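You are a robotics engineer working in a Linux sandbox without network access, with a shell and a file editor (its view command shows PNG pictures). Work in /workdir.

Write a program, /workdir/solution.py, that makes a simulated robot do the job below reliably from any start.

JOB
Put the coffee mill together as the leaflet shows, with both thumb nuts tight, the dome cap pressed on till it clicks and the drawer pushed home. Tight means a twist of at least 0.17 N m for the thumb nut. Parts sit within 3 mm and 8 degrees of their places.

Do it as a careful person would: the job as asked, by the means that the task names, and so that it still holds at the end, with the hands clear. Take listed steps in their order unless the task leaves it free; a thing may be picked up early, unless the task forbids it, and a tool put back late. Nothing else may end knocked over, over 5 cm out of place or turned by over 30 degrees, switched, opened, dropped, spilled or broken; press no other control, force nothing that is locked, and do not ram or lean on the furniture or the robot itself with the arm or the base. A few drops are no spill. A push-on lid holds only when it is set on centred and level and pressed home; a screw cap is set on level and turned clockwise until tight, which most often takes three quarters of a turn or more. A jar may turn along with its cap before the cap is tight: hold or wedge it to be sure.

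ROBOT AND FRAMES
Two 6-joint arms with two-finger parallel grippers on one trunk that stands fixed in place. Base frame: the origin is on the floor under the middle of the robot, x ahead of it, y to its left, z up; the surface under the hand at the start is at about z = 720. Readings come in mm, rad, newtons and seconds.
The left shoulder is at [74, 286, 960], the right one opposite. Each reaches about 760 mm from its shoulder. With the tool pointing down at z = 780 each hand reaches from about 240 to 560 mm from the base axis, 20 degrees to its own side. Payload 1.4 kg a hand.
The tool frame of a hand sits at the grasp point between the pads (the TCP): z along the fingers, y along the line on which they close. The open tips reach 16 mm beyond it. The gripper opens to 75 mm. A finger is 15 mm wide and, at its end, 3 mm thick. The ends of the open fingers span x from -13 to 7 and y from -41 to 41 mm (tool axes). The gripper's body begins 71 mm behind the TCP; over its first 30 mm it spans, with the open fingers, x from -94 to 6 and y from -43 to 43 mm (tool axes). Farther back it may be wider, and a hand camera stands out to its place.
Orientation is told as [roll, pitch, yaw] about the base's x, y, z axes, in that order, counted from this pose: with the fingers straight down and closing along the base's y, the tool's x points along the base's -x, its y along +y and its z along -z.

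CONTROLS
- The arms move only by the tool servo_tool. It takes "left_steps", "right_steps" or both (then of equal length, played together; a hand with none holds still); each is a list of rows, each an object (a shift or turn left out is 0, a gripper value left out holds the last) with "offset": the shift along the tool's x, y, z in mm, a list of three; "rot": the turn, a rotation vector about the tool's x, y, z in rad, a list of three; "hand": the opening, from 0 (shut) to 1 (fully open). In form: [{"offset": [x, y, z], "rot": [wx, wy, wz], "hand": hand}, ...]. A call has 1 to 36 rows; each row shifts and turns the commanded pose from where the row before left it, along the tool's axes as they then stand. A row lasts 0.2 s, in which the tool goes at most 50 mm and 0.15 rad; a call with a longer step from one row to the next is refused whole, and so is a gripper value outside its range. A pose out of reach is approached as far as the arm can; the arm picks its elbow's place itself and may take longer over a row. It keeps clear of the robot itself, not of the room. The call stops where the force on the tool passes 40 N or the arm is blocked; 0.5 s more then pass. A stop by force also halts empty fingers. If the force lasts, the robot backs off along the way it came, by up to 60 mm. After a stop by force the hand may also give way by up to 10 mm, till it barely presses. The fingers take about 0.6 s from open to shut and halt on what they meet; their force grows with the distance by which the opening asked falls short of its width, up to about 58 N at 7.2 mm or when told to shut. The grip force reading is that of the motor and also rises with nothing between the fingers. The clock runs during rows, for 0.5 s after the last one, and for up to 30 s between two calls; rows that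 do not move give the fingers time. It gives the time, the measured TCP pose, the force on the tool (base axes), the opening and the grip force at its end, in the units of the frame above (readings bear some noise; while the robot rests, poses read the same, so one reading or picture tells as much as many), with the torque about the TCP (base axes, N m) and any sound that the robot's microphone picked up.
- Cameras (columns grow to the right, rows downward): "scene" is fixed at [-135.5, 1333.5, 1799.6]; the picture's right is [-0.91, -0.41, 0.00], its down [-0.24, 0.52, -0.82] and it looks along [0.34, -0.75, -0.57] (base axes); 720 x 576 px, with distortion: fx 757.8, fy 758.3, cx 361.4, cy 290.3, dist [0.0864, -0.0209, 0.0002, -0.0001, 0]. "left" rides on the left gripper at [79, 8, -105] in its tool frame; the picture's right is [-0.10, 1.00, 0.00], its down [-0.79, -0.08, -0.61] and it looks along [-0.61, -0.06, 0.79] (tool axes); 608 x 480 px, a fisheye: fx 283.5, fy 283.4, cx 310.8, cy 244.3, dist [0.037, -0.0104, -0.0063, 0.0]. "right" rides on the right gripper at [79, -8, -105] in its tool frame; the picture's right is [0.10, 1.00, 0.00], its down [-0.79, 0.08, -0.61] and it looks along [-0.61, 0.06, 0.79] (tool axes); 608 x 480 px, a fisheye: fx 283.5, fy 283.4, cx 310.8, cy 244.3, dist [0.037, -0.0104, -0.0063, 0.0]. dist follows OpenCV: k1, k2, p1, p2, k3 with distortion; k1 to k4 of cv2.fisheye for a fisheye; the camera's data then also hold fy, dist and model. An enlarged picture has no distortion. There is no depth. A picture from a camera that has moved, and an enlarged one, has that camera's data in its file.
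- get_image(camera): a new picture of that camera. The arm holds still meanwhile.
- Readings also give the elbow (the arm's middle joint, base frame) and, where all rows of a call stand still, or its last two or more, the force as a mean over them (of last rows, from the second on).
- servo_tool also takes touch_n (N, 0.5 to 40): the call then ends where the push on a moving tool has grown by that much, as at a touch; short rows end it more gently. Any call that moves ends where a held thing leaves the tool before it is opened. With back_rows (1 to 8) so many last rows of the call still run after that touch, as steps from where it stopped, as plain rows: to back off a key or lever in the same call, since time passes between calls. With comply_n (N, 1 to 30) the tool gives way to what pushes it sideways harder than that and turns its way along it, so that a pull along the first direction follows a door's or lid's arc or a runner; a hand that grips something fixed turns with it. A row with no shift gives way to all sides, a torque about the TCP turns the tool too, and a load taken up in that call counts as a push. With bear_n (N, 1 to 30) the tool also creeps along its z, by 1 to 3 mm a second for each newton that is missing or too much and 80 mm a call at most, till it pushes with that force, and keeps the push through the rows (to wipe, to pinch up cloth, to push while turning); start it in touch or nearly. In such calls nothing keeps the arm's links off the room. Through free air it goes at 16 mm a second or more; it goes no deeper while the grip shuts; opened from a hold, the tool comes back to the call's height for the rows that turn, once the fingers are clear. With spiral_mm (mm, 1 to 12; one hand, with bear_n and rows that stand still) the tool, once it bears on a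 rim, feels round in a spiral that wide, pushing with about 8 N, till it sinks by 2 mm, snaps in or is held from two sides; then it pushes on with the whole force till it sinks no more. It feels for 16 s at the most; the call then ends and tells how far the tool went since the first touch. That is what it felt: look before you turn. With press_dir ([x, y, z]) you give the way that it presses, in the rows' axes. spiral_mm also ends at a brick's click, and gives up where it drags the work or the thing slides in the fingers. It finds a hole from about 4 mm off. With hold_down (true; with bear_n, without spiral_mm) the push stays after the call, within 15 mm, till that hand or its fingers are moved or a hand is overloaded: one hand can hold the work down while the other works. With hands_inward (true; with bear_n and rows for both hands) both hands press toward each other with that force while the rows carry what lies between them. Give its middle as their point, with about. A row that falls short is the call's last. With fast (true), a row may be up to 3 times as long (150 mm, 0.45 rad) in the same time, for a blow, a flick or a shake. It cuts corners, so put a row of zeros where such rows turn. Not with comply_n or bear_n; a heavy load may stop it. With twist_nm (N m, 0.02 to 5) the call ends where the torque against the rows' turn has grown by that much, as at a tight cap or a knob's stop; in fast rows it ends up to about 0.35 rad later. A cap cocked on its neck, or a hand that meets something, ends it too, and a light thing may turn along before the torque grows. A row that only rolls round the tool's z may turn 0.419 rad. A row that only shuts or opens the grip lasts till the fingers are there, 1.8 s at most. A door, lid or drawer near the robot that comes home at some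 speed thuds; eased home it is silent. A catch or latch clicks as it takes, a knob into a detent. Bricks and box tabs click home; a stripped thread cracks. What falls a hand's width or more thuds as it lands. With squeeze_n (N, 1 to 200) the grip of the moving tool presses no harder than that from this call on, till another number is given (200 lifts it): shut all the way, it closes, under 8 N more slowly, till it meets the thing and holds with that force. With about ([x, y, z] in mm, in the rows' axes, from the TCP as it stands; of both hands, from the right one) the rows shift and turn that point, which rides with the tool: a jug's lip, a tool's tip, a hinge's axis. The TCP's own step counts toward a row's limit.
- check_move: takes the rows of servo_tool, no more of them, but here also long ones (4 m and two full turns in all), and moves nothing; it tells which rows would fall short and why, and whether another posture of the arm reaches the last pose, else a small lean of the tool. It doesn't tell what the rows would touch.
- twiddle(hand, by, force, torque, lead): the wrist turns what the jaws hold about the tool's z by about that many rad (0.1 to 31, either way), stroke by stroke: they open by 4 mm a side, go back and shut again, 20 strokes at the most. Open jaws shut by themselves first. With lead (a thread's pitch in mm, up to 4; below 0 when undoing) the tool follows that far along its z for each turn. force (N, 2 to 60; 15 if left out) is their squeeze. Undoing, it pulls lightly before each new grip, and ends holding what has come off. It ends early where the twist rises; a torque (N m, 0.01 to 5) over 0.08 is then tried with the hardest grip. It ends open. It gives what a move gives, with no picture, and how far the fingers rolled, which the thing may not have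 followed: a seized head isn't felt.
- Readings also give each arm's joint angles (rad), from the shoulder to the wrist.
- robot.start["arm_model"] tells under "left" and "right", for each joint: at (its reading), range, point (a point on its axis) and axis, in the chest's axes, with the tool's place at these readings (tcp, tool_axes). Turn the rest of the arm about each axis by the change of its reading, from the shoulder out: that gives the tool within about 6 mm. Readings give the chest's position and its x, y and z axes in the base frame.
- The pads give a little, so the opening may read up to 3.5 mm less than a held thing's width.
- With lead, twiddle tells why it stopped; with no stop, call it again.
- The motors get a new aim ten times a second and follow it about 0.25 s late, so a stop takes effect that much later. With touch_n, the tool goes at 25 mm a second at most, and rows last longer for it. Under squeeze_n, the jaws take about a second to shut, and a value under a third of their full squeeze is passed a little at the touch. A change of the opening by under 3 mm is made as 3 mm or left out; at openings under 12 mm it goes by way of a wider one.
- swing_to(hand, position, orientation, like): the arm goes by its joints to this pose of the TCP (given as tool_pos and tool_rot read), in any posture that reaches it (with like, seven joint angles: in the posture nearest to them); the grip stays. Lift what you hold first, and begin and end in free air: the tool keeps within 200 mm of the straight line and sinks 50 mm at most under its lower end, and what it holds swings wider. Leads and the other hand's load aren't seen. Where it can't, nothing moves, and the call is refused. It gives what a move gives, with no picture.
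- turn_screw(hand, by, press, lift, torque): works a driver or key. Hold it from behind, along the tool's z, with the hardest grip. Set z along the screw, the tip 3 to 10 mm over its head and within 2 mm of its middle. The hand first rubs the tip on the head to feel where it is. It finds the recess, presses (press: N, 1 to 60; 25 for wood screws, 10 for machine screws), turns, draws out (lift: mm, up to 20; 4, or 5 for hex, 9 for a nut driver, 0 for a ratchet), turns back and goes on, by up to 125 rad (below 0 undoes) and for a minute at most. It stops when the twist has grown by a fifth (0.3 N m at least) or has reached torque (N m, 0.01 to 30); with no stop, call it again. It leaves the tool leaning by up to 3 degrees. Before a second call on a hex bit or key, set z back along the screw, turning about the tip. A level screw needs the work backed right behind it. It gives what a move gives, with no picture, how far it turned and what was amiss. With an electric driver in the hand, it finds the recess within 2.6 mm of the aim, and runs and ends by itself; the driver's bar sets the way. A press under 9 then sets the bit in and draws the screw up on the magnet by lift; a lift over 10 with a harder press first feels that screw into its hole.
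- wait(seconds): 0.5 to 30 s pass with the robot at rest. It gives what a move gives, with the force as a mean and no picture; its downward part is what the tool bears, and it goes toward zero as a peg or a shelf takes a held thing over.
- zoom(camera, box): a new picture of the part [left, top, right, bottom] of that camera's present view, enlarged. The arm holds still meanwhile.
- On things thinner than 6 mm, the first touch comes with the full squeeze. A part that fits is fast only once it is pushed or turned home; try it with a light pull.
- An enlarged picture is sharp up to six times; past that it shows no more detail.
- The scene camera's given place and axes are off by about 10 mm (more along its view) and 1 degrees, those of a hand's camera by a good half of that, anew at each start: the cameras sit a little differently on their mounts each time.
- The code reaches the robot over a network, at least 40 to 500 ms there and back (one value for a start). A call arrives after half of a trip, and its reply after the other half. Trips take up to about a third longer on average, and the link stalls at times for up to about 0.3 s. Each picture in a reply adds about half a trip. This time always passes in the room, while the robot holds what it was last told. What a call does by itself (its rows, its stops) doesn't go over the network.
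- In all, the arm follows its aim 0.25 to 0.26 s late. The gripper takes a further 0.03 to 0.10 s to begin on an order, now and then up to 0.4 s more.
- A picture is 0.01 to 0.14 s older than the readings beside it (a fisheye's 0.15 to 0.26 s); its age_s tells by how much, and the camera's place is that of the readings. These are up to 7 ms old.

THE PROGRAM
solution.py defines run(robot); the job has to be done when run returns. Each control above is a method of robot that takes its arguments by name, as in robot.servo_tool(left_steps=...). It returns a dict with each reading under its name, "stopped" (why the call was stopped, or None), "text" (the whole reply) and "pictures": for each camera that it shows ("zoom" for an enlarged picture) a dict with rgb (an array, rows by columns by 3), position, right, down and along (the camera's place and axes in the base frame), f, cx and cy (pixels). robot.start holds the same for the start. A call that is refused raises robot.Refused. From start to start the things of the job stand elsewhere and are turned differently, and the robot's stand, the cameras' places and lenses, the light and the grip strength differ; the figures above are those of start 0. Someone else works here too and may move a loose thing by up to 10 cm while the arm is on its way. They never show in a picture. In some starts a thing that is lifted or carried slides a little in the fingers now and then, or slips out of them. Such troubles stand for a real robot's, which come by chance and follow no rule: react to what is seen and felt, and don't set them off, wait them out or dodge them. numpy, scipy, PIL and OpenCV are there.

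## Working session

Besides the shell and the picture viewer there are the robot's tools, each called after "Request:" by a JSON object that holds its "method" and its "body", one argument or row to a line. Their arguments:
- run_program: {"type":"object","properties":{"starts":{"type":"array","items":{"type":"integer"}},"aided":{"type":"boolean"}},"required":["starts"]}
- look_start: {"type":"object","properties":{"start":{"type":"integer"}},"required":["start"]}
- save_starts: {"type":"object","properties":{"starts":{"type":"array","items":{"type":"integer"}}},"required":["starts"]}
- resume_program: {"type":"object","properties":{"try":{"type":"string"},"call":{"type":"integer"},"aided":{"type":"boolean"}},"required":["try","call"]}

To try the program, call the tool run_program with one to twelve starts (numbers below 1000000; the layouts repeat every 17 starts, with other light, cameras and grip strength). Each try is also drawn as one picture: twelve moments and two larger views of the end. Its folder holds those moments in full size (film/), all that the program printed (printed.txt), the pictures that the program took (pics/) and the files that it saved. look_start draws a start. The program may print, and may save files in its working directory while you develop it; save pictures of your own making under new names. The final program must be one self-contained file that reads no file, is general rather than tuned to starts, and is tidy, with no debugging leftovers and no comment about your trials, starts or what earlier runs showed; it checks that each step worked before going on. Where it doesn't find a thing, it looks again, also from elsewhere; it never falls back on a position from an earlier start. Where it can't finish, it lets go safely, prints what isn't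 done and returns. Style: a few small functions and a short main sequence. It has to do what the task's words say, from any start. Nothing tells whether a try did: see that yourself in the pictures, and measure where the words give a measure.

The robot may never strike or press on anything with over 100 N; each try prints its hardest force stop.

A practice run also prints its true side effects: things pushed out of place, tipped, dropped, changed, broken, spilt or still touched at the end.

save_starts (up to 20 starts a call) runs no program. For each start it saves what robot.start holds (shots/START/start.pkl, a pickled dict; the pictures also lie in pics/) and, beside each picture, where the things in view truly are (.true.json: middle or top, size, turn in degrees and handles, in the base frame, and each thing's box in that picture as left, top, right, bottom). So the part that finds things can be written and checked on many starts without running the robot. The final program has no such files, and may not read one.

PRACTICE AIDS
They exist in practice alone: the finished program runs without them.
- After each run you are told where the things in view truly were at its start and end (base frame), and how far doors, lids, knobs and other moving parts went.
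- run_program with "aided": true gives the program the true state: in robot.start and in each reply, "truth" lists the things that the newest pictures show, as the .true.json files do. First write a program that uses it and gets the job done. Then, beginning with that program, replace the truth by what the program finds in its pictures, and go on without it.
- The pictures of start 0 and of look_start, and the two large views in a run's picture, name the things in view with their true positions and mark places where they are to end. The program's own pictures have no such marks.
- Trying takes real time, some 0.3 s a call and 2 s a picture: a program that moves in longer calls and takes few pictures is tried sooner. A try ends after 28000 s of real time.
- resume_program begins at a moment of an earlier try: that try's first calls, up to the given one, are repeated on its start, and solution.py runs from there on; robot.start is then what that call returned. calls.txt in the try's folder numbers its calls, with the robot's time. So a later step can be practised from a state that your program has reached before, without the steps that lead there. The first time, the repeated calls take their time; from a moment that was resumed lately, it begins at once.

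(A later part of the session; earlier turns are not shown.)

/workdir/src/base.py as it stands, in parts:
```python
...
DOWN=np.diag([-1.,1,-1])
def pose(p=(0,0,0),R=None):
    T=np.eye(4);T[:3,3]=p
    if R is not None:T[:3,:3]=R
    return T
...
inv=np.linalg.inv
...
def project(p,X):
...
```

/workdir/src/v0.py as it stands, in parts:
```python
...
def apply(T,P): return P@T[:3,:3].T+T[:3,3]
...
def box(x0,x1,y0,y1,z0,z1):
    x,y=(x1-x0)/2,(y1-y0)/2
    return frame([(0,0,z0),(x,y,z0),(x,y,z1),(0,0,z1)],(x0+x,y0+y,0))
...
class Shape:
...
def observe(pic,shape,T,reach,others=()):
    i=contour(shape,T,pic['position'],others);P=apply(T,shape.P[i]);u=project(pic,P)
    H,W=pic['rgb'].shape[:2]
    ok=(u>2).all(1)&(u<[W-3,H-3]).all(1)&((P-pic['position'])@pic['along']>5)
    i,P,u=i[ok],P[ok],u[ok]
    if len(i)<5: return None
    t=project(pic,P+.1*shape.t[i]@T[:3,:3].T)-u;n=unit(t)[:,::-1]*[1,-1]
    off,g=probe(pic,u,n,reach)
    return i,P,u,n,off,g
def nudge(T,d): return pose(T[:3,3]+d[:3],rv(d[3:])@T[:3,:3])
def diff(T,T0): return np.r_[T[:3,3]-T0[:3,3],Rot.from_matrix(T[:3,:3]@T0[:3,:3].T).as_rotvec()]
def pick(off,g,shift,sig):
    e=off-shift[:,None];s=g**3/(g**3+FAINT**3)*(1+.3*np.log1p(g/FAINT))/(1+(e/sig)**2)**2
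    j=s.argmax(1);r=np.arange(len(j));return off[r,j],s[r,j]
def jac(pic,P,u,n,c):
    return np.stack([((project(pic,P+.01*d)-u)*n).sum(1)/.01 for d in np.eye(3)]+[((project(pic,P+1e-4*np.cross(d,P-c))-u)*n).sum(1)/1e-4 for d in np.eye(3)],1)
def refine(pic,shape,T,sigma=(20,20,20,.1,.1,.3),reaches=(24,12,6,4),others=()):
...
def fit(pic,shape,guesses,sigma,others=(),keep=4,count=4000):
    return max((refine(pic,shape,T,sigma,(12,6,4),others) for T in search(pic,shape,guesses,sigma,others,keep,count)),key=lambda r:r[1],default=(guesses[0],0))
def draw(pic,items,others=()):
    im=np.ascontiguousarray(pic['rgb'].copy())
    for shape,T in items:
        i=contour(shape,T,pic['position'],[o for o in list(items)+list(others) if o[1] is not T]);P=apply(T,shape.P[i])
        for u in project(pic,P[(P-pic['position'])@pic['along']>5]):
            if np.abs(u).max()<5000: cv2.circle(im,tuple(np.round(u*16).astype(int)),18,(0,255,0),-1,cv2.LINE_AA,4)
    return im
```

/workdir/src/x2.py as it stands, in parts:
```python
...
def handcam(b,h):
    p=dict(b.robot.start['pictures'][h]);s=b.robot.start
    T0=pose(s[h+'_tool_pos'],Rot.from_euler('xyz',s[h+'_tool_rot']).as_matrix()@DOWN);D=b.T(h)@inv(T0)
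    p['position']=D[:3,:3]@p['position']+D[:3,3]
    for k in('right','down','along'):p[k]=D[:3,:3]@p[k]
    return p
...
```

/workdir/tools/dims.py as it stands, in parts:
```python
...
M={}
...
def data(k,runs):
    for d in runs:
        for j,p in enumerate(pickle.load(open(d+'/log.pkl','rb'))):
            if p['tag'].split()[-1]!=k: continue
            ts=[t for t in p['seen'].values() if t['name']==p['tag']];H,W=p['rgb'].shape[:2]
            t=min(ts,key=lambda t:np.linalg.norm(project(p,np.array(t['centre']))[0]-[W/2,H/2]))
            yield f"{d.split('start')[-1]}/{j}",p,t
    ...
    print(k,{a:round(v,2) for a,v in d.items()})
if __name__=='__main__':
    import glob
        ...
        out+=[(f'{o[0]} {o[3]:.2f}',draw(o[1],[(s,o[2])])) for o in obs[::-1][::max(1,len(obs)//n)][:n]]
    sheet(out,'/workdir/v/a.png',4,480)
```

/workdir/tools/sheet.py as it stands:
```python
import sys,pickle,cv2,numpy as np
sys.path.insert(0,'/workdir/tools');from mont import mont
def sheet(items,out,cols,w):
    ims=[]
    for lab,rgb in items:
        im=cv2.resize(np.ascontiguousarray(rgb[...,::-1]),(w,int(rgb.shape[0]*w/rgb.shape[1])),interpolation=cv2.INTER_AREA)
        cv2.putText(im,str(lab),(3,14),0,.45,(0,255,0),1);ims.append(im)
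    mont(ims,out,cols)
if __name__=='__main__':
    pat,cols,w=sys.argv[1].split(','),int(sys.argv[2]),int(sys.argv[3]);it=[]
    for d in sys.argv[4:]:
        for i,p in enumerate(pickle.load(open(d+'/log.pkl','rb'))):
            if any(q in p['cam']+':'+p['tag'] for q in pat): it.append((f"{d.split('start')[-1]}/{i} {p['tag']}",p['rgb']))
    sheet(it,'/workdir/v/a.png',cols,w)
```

```bash
cd /workdir; cat > tools/fing.py <<'E'
exec(open('/workdir/tools/dims.py').read().split("if __name__")[0])
import glob
np.set_printoptions(precision=2,suppress=True,linewidth=150)
def fingers(gap,xb0,xf0,yo0,xb1,xf1,yo1,yi1,z1,xb2,xf2,yo2,yi2,z2,xb3,yo3,ch):
    secs=[(-66,xb3,xf2,yi2,yo3),(z2,xb2,xf2,yi2,yo2),(z1,xb1,xf1,yi1,yo1),(15,xb0,xf0,0,yo0),(16,xb0+1,xf0-1,0.2,yo0-ch)]
    r=np.array([[(xf,yo,z),(xb,yo,z),(xb,yi,z),(xf,yi,z)] for z,xb,xf,yi,yo in secs],float)+[0,gap/2,0]
    r=np.r_[r[:1].mean(1,keepdims=True).repeat(4,1),r,r[-1:].mean(1,keepdims=True).repeat(4,1)]
    return [r,(r*[1,-1,1])[:,::-1]]
D=dict(xb0=-7,xf0=6.5,yo0=3,xb1=-38,xf1=7,yo1=8,yi1=.3,z1=-18,xb2=-66,xf2=7,yo2=21,yi2=2.5,z2=-52,xb3=-94,yo3=23,ch=.8)
if os.path.exists('/tmp/fing.json'):D=json.load(open('/tmp/fing.json'))
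def TT(p,h): r=p['read'];return pose(r[h+'_tool_pos'],Rot.from_euler('xyz',r[h+'_tool_rot']).as_matrix()@DOWN)
obs=[]
for d in sorted(glob.glob('/workdir/runs/006_*'))+['/workdir/runs/004_start2']:
    for j,p in enumerate(pickle.load(open(d+'/log.pkl','rb'))):
        if p['tag']=='finger' or ('004' in d and j%3==0):
            h=p['cam'] if p['cam']!='scene' else 'right';g=p['read'][h+'_finger_gap'];s=Shape(fingers(g,**D),2)
            obs.append([f'{d[-1]}/{j} {h} {g}',p,*fit(p,s,[TT(p,h)],(4,4,4,.01,.01,.01) if h==p['cam'] else (12,12,12,.04,.04,.04),count=8000),g,TT(p,h)])
free=[a for a in D if a not in('xf0',)]
for rd in range(5):
    A=np.eye(len(free))*1;B=np.zeros(len(free))
    for o in obs:
        p=o[1];s=Shape(fingers(o[4],**D),2);alt=[Shape(fingers(o[4],**{**D,a:D[a]+.01}),2,s.counts) for a in free]
        sg=np.array((4,4,4,.01,.01,.01) if p['cam']!='scene' else (12,12,12,.04,.04,.04))
        o[2],o[3]=refine(p,s,o[2],sg,reaches=(10,5))
        reach=max(5,16-3*rd);i,P,u,n,off,g=observe(p,s,o[2],reach);y,w=pick(off,g,np.zeros(len(i)),reach*.5);w=w*s.w[i]
        J=jac(p,P,u,n,o[2][:3,3]);K=np.stack([((project(p,apply(o[2],a.P[i]))-u)*n).sum(1)/.01 for a in alt],1)
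        J=np.r_[J,np.diag(3/sg)];K=np.r_[K,np.zeros((6,len(free)))];y=np.r_[y,-3/sg*diff(o[2],o[5])];w=np.r_[w,np.ones(6)]
        G=np.linalg.solve(J.T*w@J,J.T*w);K=K-J@(G@K);y=y-J@(G@y);A+=K.T*w@K;B+=K.T*w@y
    for a,v in zip(free,np.linalg.solve(A,B)): D[a]=float(D[a]+v)
print({a:round(v,2) for a,v in D.items()});json.dump(D,open('/tmp/fing.json','w'))
for o in obs:
    d=diff(inv(o[5])@o[2],np.eye(4));print(o[0],round(o[3],2),d[:3],np.degrees(d[3:]))
sheet([(o[0],draw(o[1],[(Shape(fingers(o[4],**D),2),o[2])])) for o in obs[:6]+obs[-6:-2:2]],'/workdir/v/a.png',4,480)
E
export OMP_NUM_THREADS=1; python3 tools/fing.py >/dev/null; python3 tools/fing.py
```

```text
{'xb0': -5.11, 'xf0': 6.5, 'yo0': 2.71, 'xb1': -28.25, 'xf1': 7.56, 'yo1': 7.22, 'yi1': 0.59, 'z1': -13.18, 'xb2': -63.51, 'xf2': 9.7, 'yo2': 22.7, 'yi2': 2.93, 'z2': -54.91, 'xb3': -84.97, 'yo3': 24.34, 'ch': 2.74}
2/0 right 0.0 0.44 [-0.83 -6.84 -1.58] [0.49 0.01 1.62]
2/1 right 0.0 0.67 [ 1.89 -6.56 -6.23] [-0.39 -1.08 -1.13]
2/2 right 22.0 0.64 [  8.13  -6.84 -11.22] [-0.17  0.23 -0.17]
2/3 right 22.0 0.39 [ 1.39 -5.25  1.09] [-1.05 -0.26  0.91]
2/4 right 44.8 0.38 [ 1.01 -3.82 -0.05] [-0.56  0.68 -0.25]
2/5 right 74.9 0.37 [-1.88 -0.42  4.75] [-0.88  0.85 -0.11]
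2/28 left 0.0 0.47 [-4.3   0.66 -2.7 ] [ 0.33 -1.73 -0.28]
2/29 left 0.0 0.67 [-8.95  0.15  5.55] [ 0.52 -0.85  0.8 ]
2/30 left 22.0 0.53 [-1.67  1.61 -2.03] [0.4  0.28 0.32]
2/31 left 22.0 0.74 [-0.95  1.69 -3.35] [0.48 0.29 0.09]
2/32 left 44.8 0.56 [-1.47  1.52 -2.92] [ 0.14  0.35 -0.22]
2/33 left 74.9 0.62 [-1.38  1.62 -3.88] [0.23 0.6  0.06]
5/0 right 0.0 0.47 [ 0.42  5.23 -0.91] [-0.84 -1.98 -1.35]
5/1 right 0.0 0.78 [-4.44  6.07  7.97] [-0.64 -0.81 -1.41]
5/2 right 22.0 0.55 [ 3.23  4.56 -1.33] [-0.35 -0.35 -0.16]
5/3 right 22.0 0.72 [ 3.46  4.62 -1.18] [-0.34  0.1  -0.53]
5/4 right 45.0 0.57 [ 2.71  4.67 -0.34] [ 0.02 -0.04  0.27]
5/5 right 75.1 0.63 [ 2.74  4.65 -1.08] [-0.26  0.08 -0.19]
5/28 left 0.0 0.49 [-6.45  1.49  1.63] [ 0.74 -3.09 -1.2 ]
5/29 left 0.0 0.74 [-11.99   1.13  10.89] [ 0.66 -2.02 -2.13]
5/30 left 22.0 0.59 [-3.7   1.62  1.3 ] [ 0.83 -1.45 -0.52]
5/31 left 22.0 0.74 [-3.7   1.68  1.64] [ 0.86 -1.52 -0.79]
5/32 left 45.0 0.6 [-4.05  1.64  2.29] [ 0.53 -0.59 -0.78]
5/33 left 75.1 0.57 [-4.77  1.53  3.51] [ 0.06 -0.91 -0.53]
9/0 right 0.0 0.5 [-4.82  5.24  2.34] [-0.34 -1.89  3.28]
9/1 right 0.0 0.72 [-10.37   6.52  11.32] [-0.76 -0.55 -1.11]
9/2 right 22.0 0.53 [-2.31  5.16  1.89] [-0.39 -0.02  0.13]
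9/3 right 22.0 0.72 [-2.23  5.25  2.08] [-0.38  0.18 -0.38]
9/4 right 45.0 0.54 [-2.45  5.21  2.03] [-0.7   0.14 -0.43]
9/5 right 74.9 0.59 [-2.47  5.2   1.86] [-0.39  0.19  0.11]
9/28 left 0.0 0.47 [ 4.79  3.14 -5.63] [ 0.63 -1.05 -1.19]
9/29 left 0.0 0.6 [0.35 2.49 1.59] [ 1.18 -0.83  1.41]
9/30 left 22.0 0.52 [ 7.21  3.14 -6.2 ] [ 0.7   0.04 -0.65]
9/31 left 22.0 0.68 [ 7.5   3.23 -6.09] [ 0.8   0.63 -0.62]
9/32 left 45.0 0.53 [ 7.04  2.98 -5.69] [ 0.51  0.61 -1.01]
9/33 left 74.9 0.66 [ 7.53  2.75 -7.29] [ 0.03  0.85 -1.33]
2/0 right 74.9 0.54 [-43.19  -4.53  14.75] [ 2.31  0.66 -1.83]
2/3 right 74.9 0.6 [-33.23 -27.56  15.48] [ 2.61  1.13 -1.  ]
2/6 right 74.9 0.56 [ 8.32 34.22 -4.13] [ 0.54 -2.44 -4.2 ]
2/9 right 0.0 0.44 [ 20.59  34.02 -14.11] [ 0.45 -6.62  0.28]
2/12 right 22.0 0.49 [ -9.65 -19.51  42.02] [-0.66  1.79  2.33]
2/15 right 22.0 0.43 [-21.81 -30.47   3.09] [ 2.75  1.35 -1.42]
2/18 right 0.0 0.48 [-12.12  33.88  -0.36] [ 2.24  0.15 -1.99]
```

View /workdir/v/a.png

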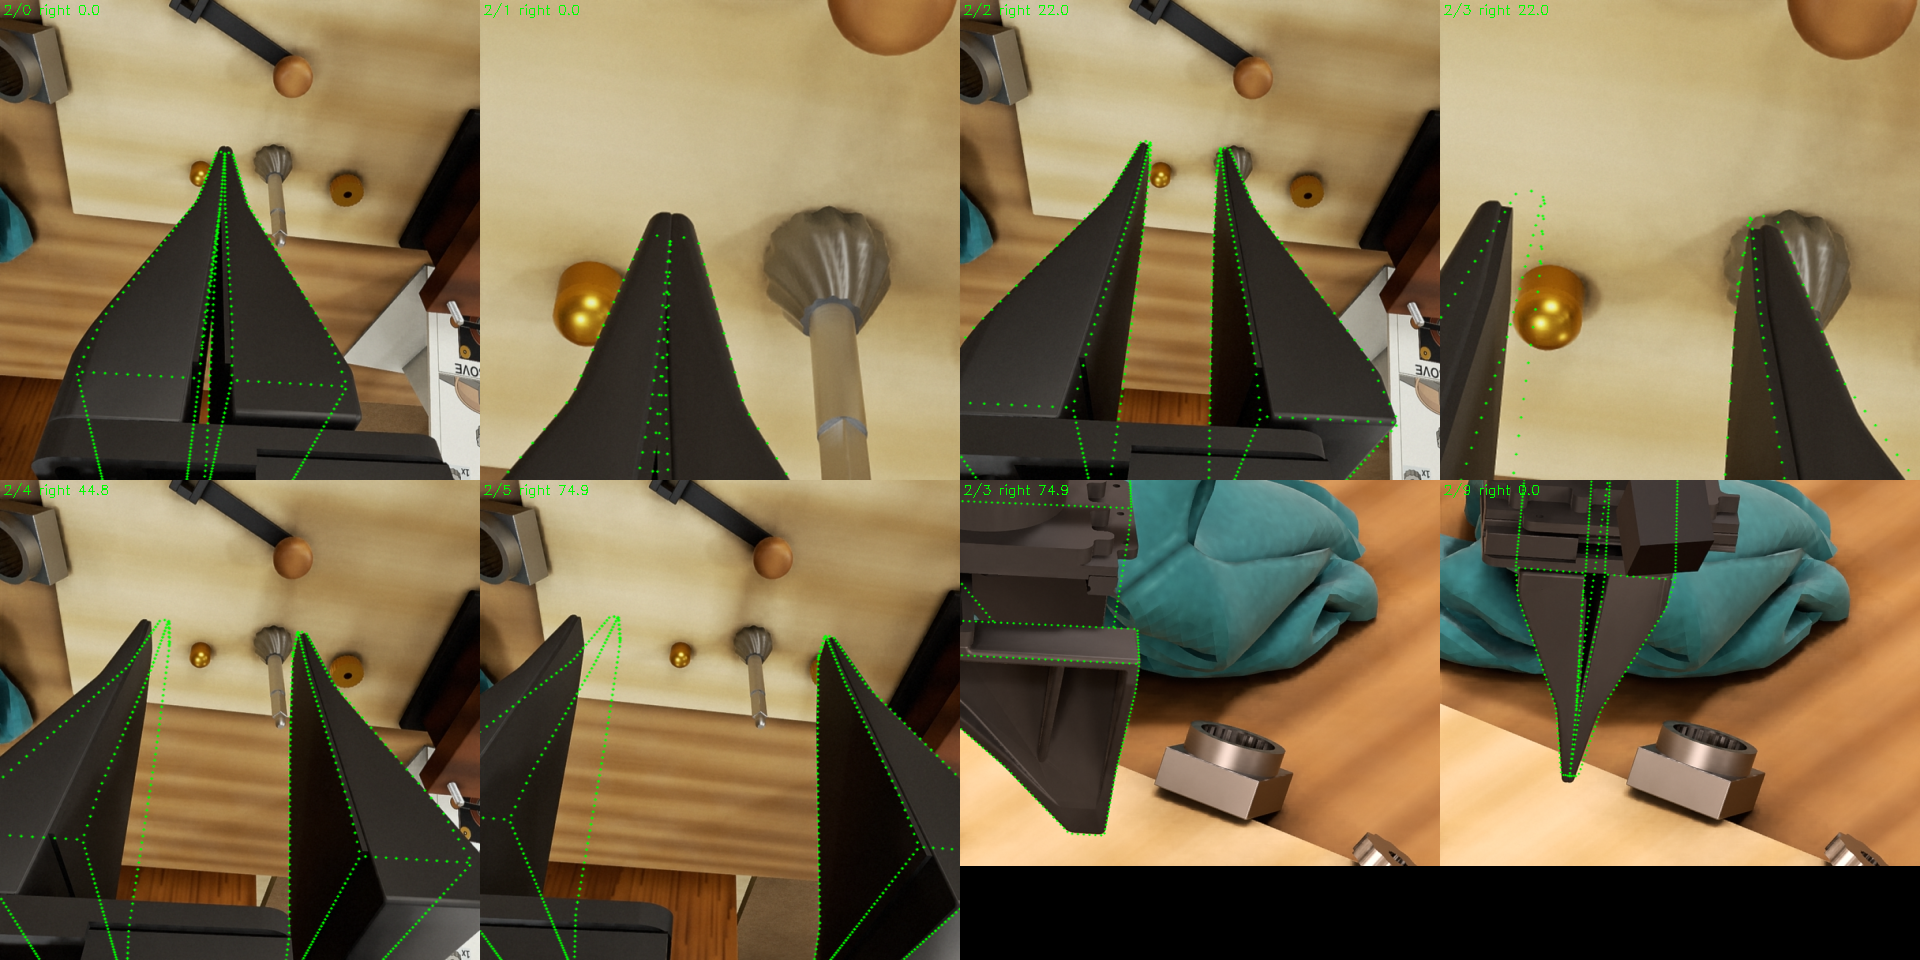

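```bash
cd /workdir; cat > tools/fing.py <<'E'
exec(open('/workdir/tools/dims.py').read().split("if __name__")[0])
import glob
np.set_printoptions(precision=2,suppress=True,linewidth=150)
def fingers(gap,g0,xb0,xf0,yo0,xb1,xf1,yo1,yi1,z1,xb2,xf2,yo2,yi2,z2,xb3,yo3,ch,z3):
    secs=[(z3,xb3,xf2,yi2,yo3),(z2,xb2,xf2,yi2,yo2),(z1,xb1,xf1,yi1,yo1),(15,xb0,xf0,0,yo0),(16,xb0+1,xf0-1,0,yo0-ch)]
    r=np.array([[(xf,yo,z),(xb,yo,z),(xb,yi,z),(xf,yi,z)] for z,xb,xf,yi,yo in secs],float)+[0,gap/2+g0*(gap>1),0]
    r=np.r_[r[:1].mean(1,keepdims=True).repeat(4,1),r,r[-1:].mean(1,keepdims=True).repeat(4,1)]
    return [r,(r*[1,-1,1])[:,::-1]]
D=dict(g0=.3,xb0=-6,xf0=6.5,yo0=2.7,xb1=-29,xf1=7,yo1=7.2,yi1=.5,z1=-14,xb2=-63,xf2=7,yo2=22.7,yi2=2.5,z2=-55,xb3=-85,yo3=24,ch=.8,z3=-64)
def TT(p,h): r=p['read'];return pose(r[h+'_tool_pos'],Rot.from_euler('xyz',r[h+'_tool_rot']).as_matrix()@DOWN)
groups={}
for d in sorted(glob.glob('/workdir/runs/006_*'))+['/workdir/runs/004_start2']:
    for j,p in enumerate(pickle.load(open(d+'/log.pkl','rb'))):
        if p['tag']=='finger' or ('004' in d and j%3==0):
            h=p['cam'] if p['cam']!='scene' else 'right'
            groups.setdefault((d[-1],h,j if '004' in d else -1),[]).append((p,p['read'][h+'_finger_gap'],TT(p,h)))
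X={}
for k,G in groups.items():
    p,g,T=G[min(2,len(G)-1)];s=Shape(fingers(g,**D),2)
    X[k]=inv(T)@fit(p,s,[T],(7,5,8,.01,.01,.01) if k[2]<0 else (12,12,12,.04,.04,.04),count=30000,keep=8)[0]
free=[a for a in D if a not in('xf0','xf2')]
for rd in range(14):
    A=np.eye(len(free))*3;B=np.zeros(len(free))
    for k,G in groups.items():
        sg=np.array((8,8,8,.01,.01,.01) if k[2]<0 else (15,15,15,.05,.05,.05))
        Js=[np.diag(3/sg)];Ks=[np.zeros((6,len(free)))];ys=[-3/sg*diff(X[k],np.eye(4))];ws=[np.ones(6)]
        for p,g,T in G:
            s=Shape(fingers(g,**D),2);alt=[Shape(fingers(g,**{**D,a:D[a]+.01}),2,s.counts) for a in free];Y=T@X[k]
            reach=max(5,24-2*rd);i,P,u,n,off,gg=observe(p,s,Y,reach);y,w=pick(off,gg,np.zeros(len(i)),reach*.5);w=w*s.w[i]
            Js.append(jac(p,P,u,n,Y[:3,3])@np.kron(np.eye(2),T[:3,:3]));Ks.append(np.stack([((project(p,apply(Y,a.P[i]))-u)*n).sum(1)/.01 for a in alt],1));ys.append(y);ws.append(w)
        J,K,y,w=map(np.concatenate,(Js,Ks,ys,ws));Gm=np.linalg.solve(J.T*w@J,J.T*w);X[k]=nudge(X[k],Gm@y)
        K=K-J@(Gm@K);y=y-J@(Gm@y);A+=K.T*w@K;B+=K.T*w@y
    for a,v in zip(free,np.linalg.solve(A,B)): D[a]=float(D[a]+v)
print({a:round(v,2) for a,v in D.items()});json.dump(D,open('/workdir/tools/fing.json','w'));pickle.dump(X,open('/tmp/mount.pkl','wb'))
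out=[]
for k,G in groups.items():
    d=diff(X[k],np.eye(4));print(k,d[:3],np.degrees(d[3:]),apply(inv(G[0][2]),G[0][0]['position']))
    for p,g,T in G:
        s=Shape(fingers(g,**D),2);Y,sc=refine(p,s,T@X[k],(4,4,4,.003,.003,.003));
        if k[2]<0:print('    ',g,round(sc,2),diff(inv(T)@Y,X[k])[:3],end='')
        out.append((g,draw(p,[(s,T@X[k])])))
    if k[2]<0:print()
sheet(out[:6]+out[-6:-2:2],'/workdir/v/a.png',4,480)
E
export OMP_NUM_THREADS=1; python3 tools/fing.py
```

```text
{'g0': 0.83, 'xb0': -7.76, 'xf0': 6.5, 'yo0': 1.87, 'xb1': -30.25, 'xf1': 6.62, 'yo1': 6.63, 'yi1': -0.14, 'z1': -13.46, 'xb2': -70.38, 'xf2': 7, 'yo2': 23.17, 'yi2': 3.56, 'z2': -55.45, 'xb3': -97.08, 'yo3': 23.34, 'ch': 0.26, 'z3': -64.08}
('2', 'right', -1) [  9.22  -6.76 -13.46] [-0.19 -1.19  0.09] [  80.09   -8.31 -104.24]
     0.0 0.56 [-0.4  -0.13 -0.07]     0.0 0.72 [-1.   -0.05  0.9 ]     22.0 0.64 [-0.09 -0.09  0.33]     22.0 0.53 [-2.31  0.05  7.09]     44.8 0.72 [-0.04  0.06  0.54]     74.9 0.78 [-0.03  0.    0.25]
('2', 'left', -1) [-1.31  1.34 -2.4 ] [ 0.09 -0.75 -0.36] [  79.36    6.39 -105.77]
     0.0 0.45 [-0.54 -0.62  0.14]     0.0 0.69 [-0.72 -0.63  1.08]     22.0 0.52 [-0.27  0.22  0.69]     22.0 0.53 [-2.76 -0.08  7.26]     44.8 0.56 [-0.04  0.03  0.17]     74.9 0.61 [-0.05  0.14  0.08]
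('5', 'right', -1) [ 3.44  4.58 -0.78] [ 0.01 -0.74 -0.17] [  80.09   -6.82 -104.41]
     0.0 0.45 [-0.16  0.05 -0.09]     0.0 0.66 [-1.35  0.36  1.97]     22.0 0.5 [-0.45  0.    0.89]     22.0 0.55 [-0.73  0.03  1.78]     45.0 0.53 [-0.18  0.04  0.11]     75.1 0.63 [-0.39  0.13  0.5 ]
('5', 'left', -1) [-4.2   1.5   2.84] [ 0.53 -2.14 -0.64] [  80.42    7.8  -106.25]
     0.0 0.47 [ 0.29  0.03 -0.98]     0.0 0.7 [-0.47  0.03  0.34]     22.0 0.51 [ 0.   -0.04  0.23]     22.0 0.54 [-2.82 -0.26  7.58]     45.0 0.55 [0.11 0.06 0.18]     75.1 0.63 [-0.35 -0.19  0.51]
('9', 'right', -1) [-2.15  5.28  2.43] [-0.25 -0.84  0.08] [  79.6    -5.88 -103.93]
     0.0 0.49 [-0.36 -0.04  0.22]     0.0 0.67 [-0.63  0.09  0.73]     22.0 0.5 [-0.13 -0.01  0.33]     22.0 0.58 [-3.04  0.73  6.58]     45.0 0.56 [-0.09  0.18  0.55]     74.9 0.61 [-0.01  0.07  0.51]
('9', 'left', -1) [ 7.41  3.13 -5.7 ] [ 0.57 -0.72 -0.46] [  80.11    8.67 -106.22]
     0.0 0.42 [-0.08  0.03 -0.44]     0.0 0.62 [-0.79  0.01  0.8 ]     22.0 0.5 [-0.09 -0.02  0.3 ]     22.0 0.55 [-2.27 -0.23  7.31]     45.0 0.56 [-0.18 -0.07  0.38]     74.9 0.62 [ 0.06 -0.06  0.14]
('2', 'right', 0) [-39.95   0.05  11.35] [ 0.76 -0.58 -2.52] [ 404.5   767.95 -487.03]
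('2', 'right', 3) [-35.16   3.03  -8.39] [ 7.24 -0.15 -1.54] [ -86.75  858.35 -492.42]
('2', 'right', 6) [ 5.2  34.22 -2.35] [-0.62 -2.71 -3.86] [ 858.6    76.67 -496.14]
('2', 'right', 9) [ 30.08  34.61 -17.26] [-0.01 -4.64  0.73] [ 861.55   69.25 -490.7 ]
('2', 'right', 12) [-11.68 -20.8   38.6 ] [-6.85  2.02  3.48] [-350.95  860.42 -355.83]
('2', 'right', 15) [-15.56 -34.78   6.22] [ 1.64  1.29 -1.78] [-693.88  525.71 -476.26]
('2', 'right', 18) [-10.07  35.89  -3.13] [ 1.32 -1.41 -2.18] [ 314.33  472.53 -817.6 ]
```

View /workdir/v/a.png

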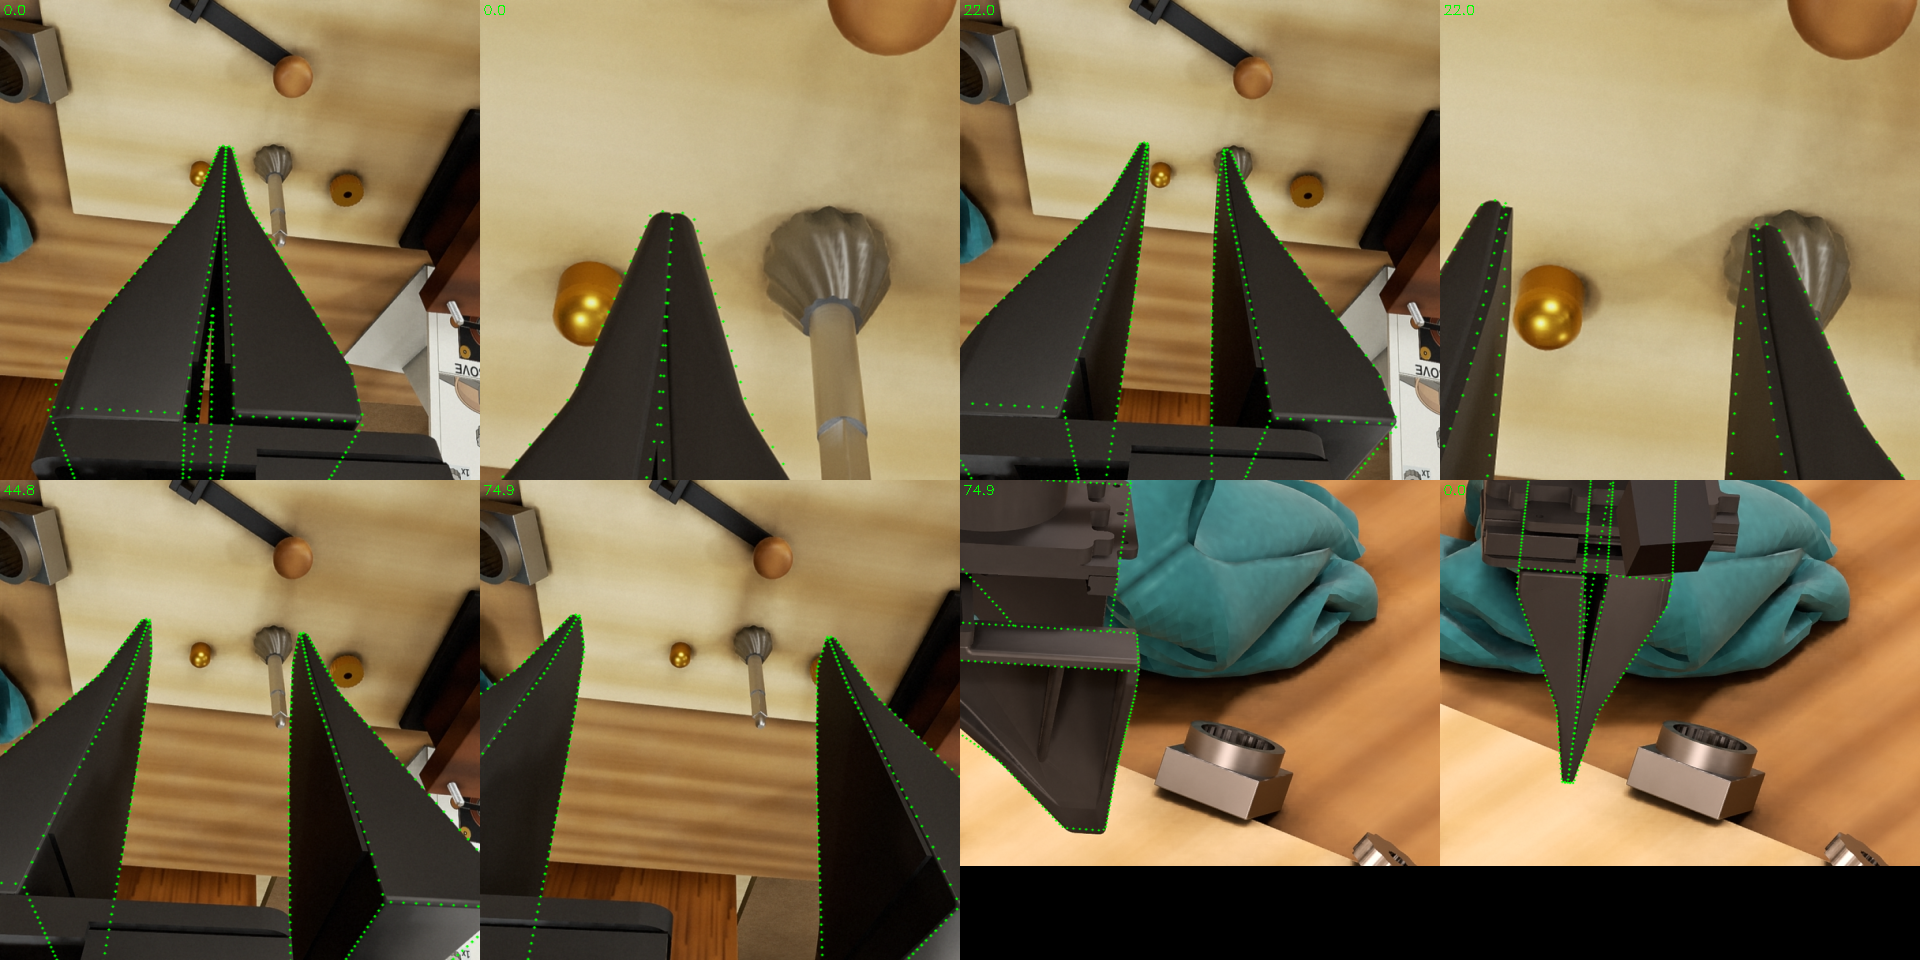

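```bash
cd /workdir; python3 - <<'E'
s=open('tools/fing.py').read()
s=s.replace("+[0,gap/2+g0*(gap>1),0]","+[0,gap/2+g0*(gap<1),0]").replace("g0=.3","g0=-.8").replace("(15,xb0,xf0,0,yo0),(16,xb0+1,xf0-1,0,yo0-ch)","(15.2,xb0,xf0,yi0,yo0),(16,xb0+1,xf0-.8,yi0+.8,yo0-ch)").replace("ch,z3):","ch,z3,yi0):").replace("z3=-64)","z3=-64,yi0=0)")
s=s.replace("not in('xf0','xf2')","not in('xf0',)").replace("(8,8,8,.01,.01,.01) if k[2]<0 else (15,15,15,","(8,8,8,.004,.004,.004) if k[2]<0 else (35,35,35,").replace("(7,5,8,.01,.01,.01) if k[2]<0 else (12,12,12,","(7,5,8,.01,.01,.01) if k[2]<0 else (20,20,20,").replace("yo0=2.7","yo0=3").replace("yi1=.5","yi1=0").replace("xb3=-85","xb3=-94").replace("xb2=-63","xb2=-68")
open('tools/fing.py','w').write(s)
E
export OMP_NUM_THREADS=1; python3 tools/fing.py | head -13
cat > tools/kin.py <<'E'
exec(open('/workdir/tools/dims.py').read().split("if __name__")[0])
import glob
from scipy.optimize import least_squares
np.set_printoptions(precision=2,suppress=True,linewidth=170)
def TT(p,h): r=p['read'];return pose(r[h+'_tool_pos'],Rot.from_euler('xyz',r[h+'_tool_rot']).as_matrix()@DOWN)
X=pickle.load(open('/tmp/mount.pkl','rb'))
bench=Shape(M['case'][1](**M['case'][0])+[box(-145,75,-355,355,-85,-73)],4)
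hand=Shape([box(-94,8,-60,60,-160,-58),box(-50,7,37,55,-60,10),box(-50,7,-55,-37,-60,10)],10)
out={};ims=[]
for d in sorted(glob.glob('/workdir/runs/006_*')):
    L=pickle.load(open(d+'/log.pkl','rb'))
    for h in('right','left'):
        O=[]
        for p in L:
            if p['tag']=='cal' and p['cam']==h:
                true=pose([*p['case'][:2],805]);Tt=TT(p,h);Tf=Tt@X[(d[-1],h,-1)]
                T,sc=fit(p,bench,[true],(14,14,10,.04,.04,.04),[(hand,Tf)],count=30000,keep=6)
                O.append((np.array(p['read'][h+'_joint angles'])[[0,1,3,4,5,6]],Tt,true@inv(T)@Tf,sc))
                if len(O)<2: ims.append((round(sc,2),draw(p,[(bench,T)],[(hand,Tf)])))
        out[d[-1],h]=O;print(d[-1],h,np.array([o[3] for o in O]))
pickle.dump(out,open('/workdir/tools/kin.pkl','wb'));sheet(ims,'/workdir/v/a.png',3,608)
E
python3 tools/kin.py
```

```text
{'g0': -1.04, 'xb0': -5.43, 'xf0': 6.5, 'yo0': 2.83, 'xb1': -29.0, 'xf1': 6.69, 'yo1': 7.61, 'yi1': 0.64, 'z1': -12.27, 'xb2': -76.84, 'xf2': 8.16, 'yo2': 27.39, 'yi2': 4.78, 'z2': -62.63, 'xb3': -97.82, 'yo3': 28.53, 'ch': 2.17, 'z3': -69.13, 'yi0': -0.04}
('2', 'right', -1) [  9.16  -6.8  -14.32] [-0.23 -0.1   0.03] [  80.09   -8.31 -104.24]
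     0.0 0.57 [-0.8  -0.08  1.04]     0.0 0.58 [ 0.11 -0.03 -0.36]     22.0 0.75 [ 0.08 -0.04 -0.32]     22.0 0.72 [ 0.15  0.03 -0.33]     44.8 0.8 [ 0.3   0.02 -0.65]     74.9 0.84 [ 0.06 -0.02 -0.22]
('2', 'left', -1) [-1.25  1.58 -3.77] [0.12 0.17 0.07] [  79.36    6.39 -105.77]
     0.0 0.46 [-0.58 -0.85  0.92]     0.0 0.59 [ 0.77 -0.78 -0.48]     22.0 0.58 [ 0.13  0.   -0.34]     22.0 0.73 [ 0.22  0.08 -0.14]     44.8 0.63 [ 0.12 -0.01 -0.44]     74.9 0.69 [ 0.04  0.02 -0.48]
('5', 'right', -1) [ 3.31  4.7  -1.4 ] [-0.15  0.22 -0.17] [  80.09   -6.82 -104.41]
     0.0 0.43 [-0.5   0.06  0.6 ]     0.0 0.59 [ 0.15  0.03 -0.18]     22.0 0.57 [ 0.08 -0.07 -0.41]     22.0 0.72 [ 0.11 -0.03 -0.26]     45.0 0.62 [-0.03 -0.03 -0.29]     75.1 0.69 [-0.11 -0.   -0.28]
('5', 'left', -1) [-3.84  1.62  1.73] [ 0.54 -0.53 -0.42] [  80.42    7.8  -106.25]
     0.0 0.44 [-0.19 -0.08  0.04]     0.0 0.61 [-0.34 -0.06  0.48]     22.0 0.57 [ 0.3   0.02 -0.53]     22.0 0.71 [ 0.21  0.07 -0.22]     45.0 0.61 [ 0.08  0.08 -0.22]     75.1 0.68 [-0.23 -0.14 -0.6 ]
('9', 'right', -1) [-2.19  5.26  1.55] [-0.23  0.32  0.04] [  79.6    -5.88 -103.93]
     0.0 0.45 [-0.38 -0.02  0.73]     0.0 0.59 [ 0.47 -0.07 -0.51]     22.0 0.55 [ 0.08 -0.07 -0.37]     22.0 0.75 [ 0.03  0.01 -0.2 ]     45.0 0.62 [ 0.07  0.06 -0.33]     74.9 0.66 [ 0.11 -0.06 -0.28]
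('9', 'left', -1) [ 7.45  3.21 -6.81] [ 0.66  0.36 -0.3 ] [  80.11    8.67 -106.22]
     0.0 0.42 [-0.52 -0.07  0.8 ]     0.0 0.54 [ 0.25  0.03 -0.41]     22.0 0.55 [-0.36 -0.09  0.65]     22.0 0.69 [-0.1  -0.02  0.4 ]     45.0 0.61 [-0.   -0.1  -0.35]     74.9 0.68 [ 0.08 -0.04 -0.49]
2 right [0.85 0.87 0.88 0.8  0.83 0.77 0.78 0.86 0.92 0.78 0.71 0.84 0.84 0.75 0.84 0.83 0.79 0.76 0.87 0.76 0.71 0.81]
2 left [0.76 0.78 0.85 0.76 0.75 0.79 0.82 0.9  0.79 0.79 0.73 0.87 0.78 0.78 0.85 0.74 0.79 0.74 0.78 0.76 0.74 0.83]
5 right [0.89 0.86 0.82 0.78 0.8  0.85 0.83 0.86 0.8  0.77 0.84 0.78 0.78 0.85 0.76 0.77 0.81 0.86 0.8  0.85 0.81 0.81]
5 left [0.85 0.82 0.77 0.85 0.83 0.87 0.85 0.74 0.81 0.87 0.81 0.81 0.82 0.81 0.81 0.75 0.84 0.86 0.77 0.8  0.84 0.84]
9 right [0.9  0.81 0.88 0.88 0.81 0.81 0.82 0.74 0.76 0.89 0.89 0.8  0.77 0.84 0.77 0.83 0.81 0.83 0.82 0.8  0.71 0.86]
9 left [0.89 0.69 0.78 0.75 0.76 0.88 0.77 0.73 0.85 0.74 0.75 0.87 0.9  0.84 0.83 0.76 0.86 0.82 0.86 0.77 0.82 0.77]
```

```bash
cd /workdir && ls -la . src tools runs | head -120
```

```text
.:
total 44
drwxr-xr-x  9 agent agent 4096 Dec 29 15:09 .
drwxr-xr-x 22 root  root  4096 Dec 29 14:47 ..
drwxr-xr-x  2 agent agent 4096 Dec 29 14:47 pics
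drwxr-xr-x 12 agent agent 4096 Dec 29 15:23 runs
drwxr-xr-x 19 agent agent 4096 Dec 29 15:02 shots
-rw-r--r--  1 agent agent 4002 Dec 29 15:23 solution.py
drwxr-xr-x  2 agent agent 4096 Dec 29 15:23 src
drwxr-xr-x  3 agent agent 4096 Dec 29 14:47 start0
drwxr-xr-x  2 agent agent 4096 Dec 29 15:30 tools
drwxr-xr-x  2 agent agent 4096 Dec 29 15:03 v

runs:
total 48
drwxr-xr-x 12 agent agent 4096 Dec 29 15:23 .
drwxr-xr-x  9 agent agent 4096 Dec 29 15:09 ..
drwxr-xr-x  4 agent agent 4096 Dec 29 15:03 002_start0
drwxr-xr-x  4 agent agent 4096 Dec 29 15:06 003_start1
drwxr-xr-x  4 agent agent 4096 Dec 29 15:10 004_start2
drwxr-xr-x  4 agent agent 4096 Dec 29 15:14 005_start0
drwxr-xr-x  4 agent agent 4096 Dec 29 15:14 005_start14
drwxr-xr-x  4 agent agent 4096 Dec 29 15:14 005_start3
drwxr-xr-x  4 agent agent 4096 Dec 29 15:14 005_start8
drwxr-xr-x  4 agent agent 4096 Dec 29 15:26 006_start2
drwxr-xr-x  4 agent agent 4096 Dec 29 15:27 006_start5
drwxr-xr-x  4 agent agent 4096 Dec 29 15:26 006_start9

src:
total 32
drwxr-xr-x 2 agent agent 4096 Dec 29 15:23 .
drwxr-xr-x 9 agent agent 4096 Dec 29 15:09 ..
-rw-r--r-- 1 agent agent 2816 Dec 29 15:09 base.py
-rw-r--r-- 1 agent agent 8154 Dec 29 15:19 v0.py
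-rw-r--r-- 1 agent agent  599 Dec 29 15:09 x1.py
-rw-r--r-- 1 agent agent 2180 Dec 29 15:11 x2.py
-rw-r--r-- 1 agent agent 1186 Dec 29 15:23 x3.py

tools:
total 104
drwxr-xr-x 2 agent agent  4096 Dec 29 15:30 .
drwxr-xr-x 9 agent agent  4096 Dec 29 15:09 ..
-rw-r--r-- 1 agent agent  2124 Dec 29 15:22 dims.json
-rw-r--r-- 1 agent agent  5346 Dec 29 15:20 dims.py
-rw-r--r-- 1 agent agent   492 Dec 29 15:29 fing.json
-rw-r--r-- 1 agent agent  3007 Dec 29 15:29 fing.py
-rw-r--r-- 1 agent agent 55662 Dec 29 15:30 kin.pkl
-rw-r--r-- 1 agent agent  1246 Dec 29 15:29 kin.py
-rw-r--r-- 1 agent agent   606 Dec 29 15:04 lay.py
-rwxr-xr-x 1 agent agent    48 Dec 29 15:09 mk.sh
-rw-r--r-- 1 agent agent   589 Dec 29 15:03 mont.py
-rw-r--r-- 1 agent agent   741 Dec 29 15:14 sheet.py
```

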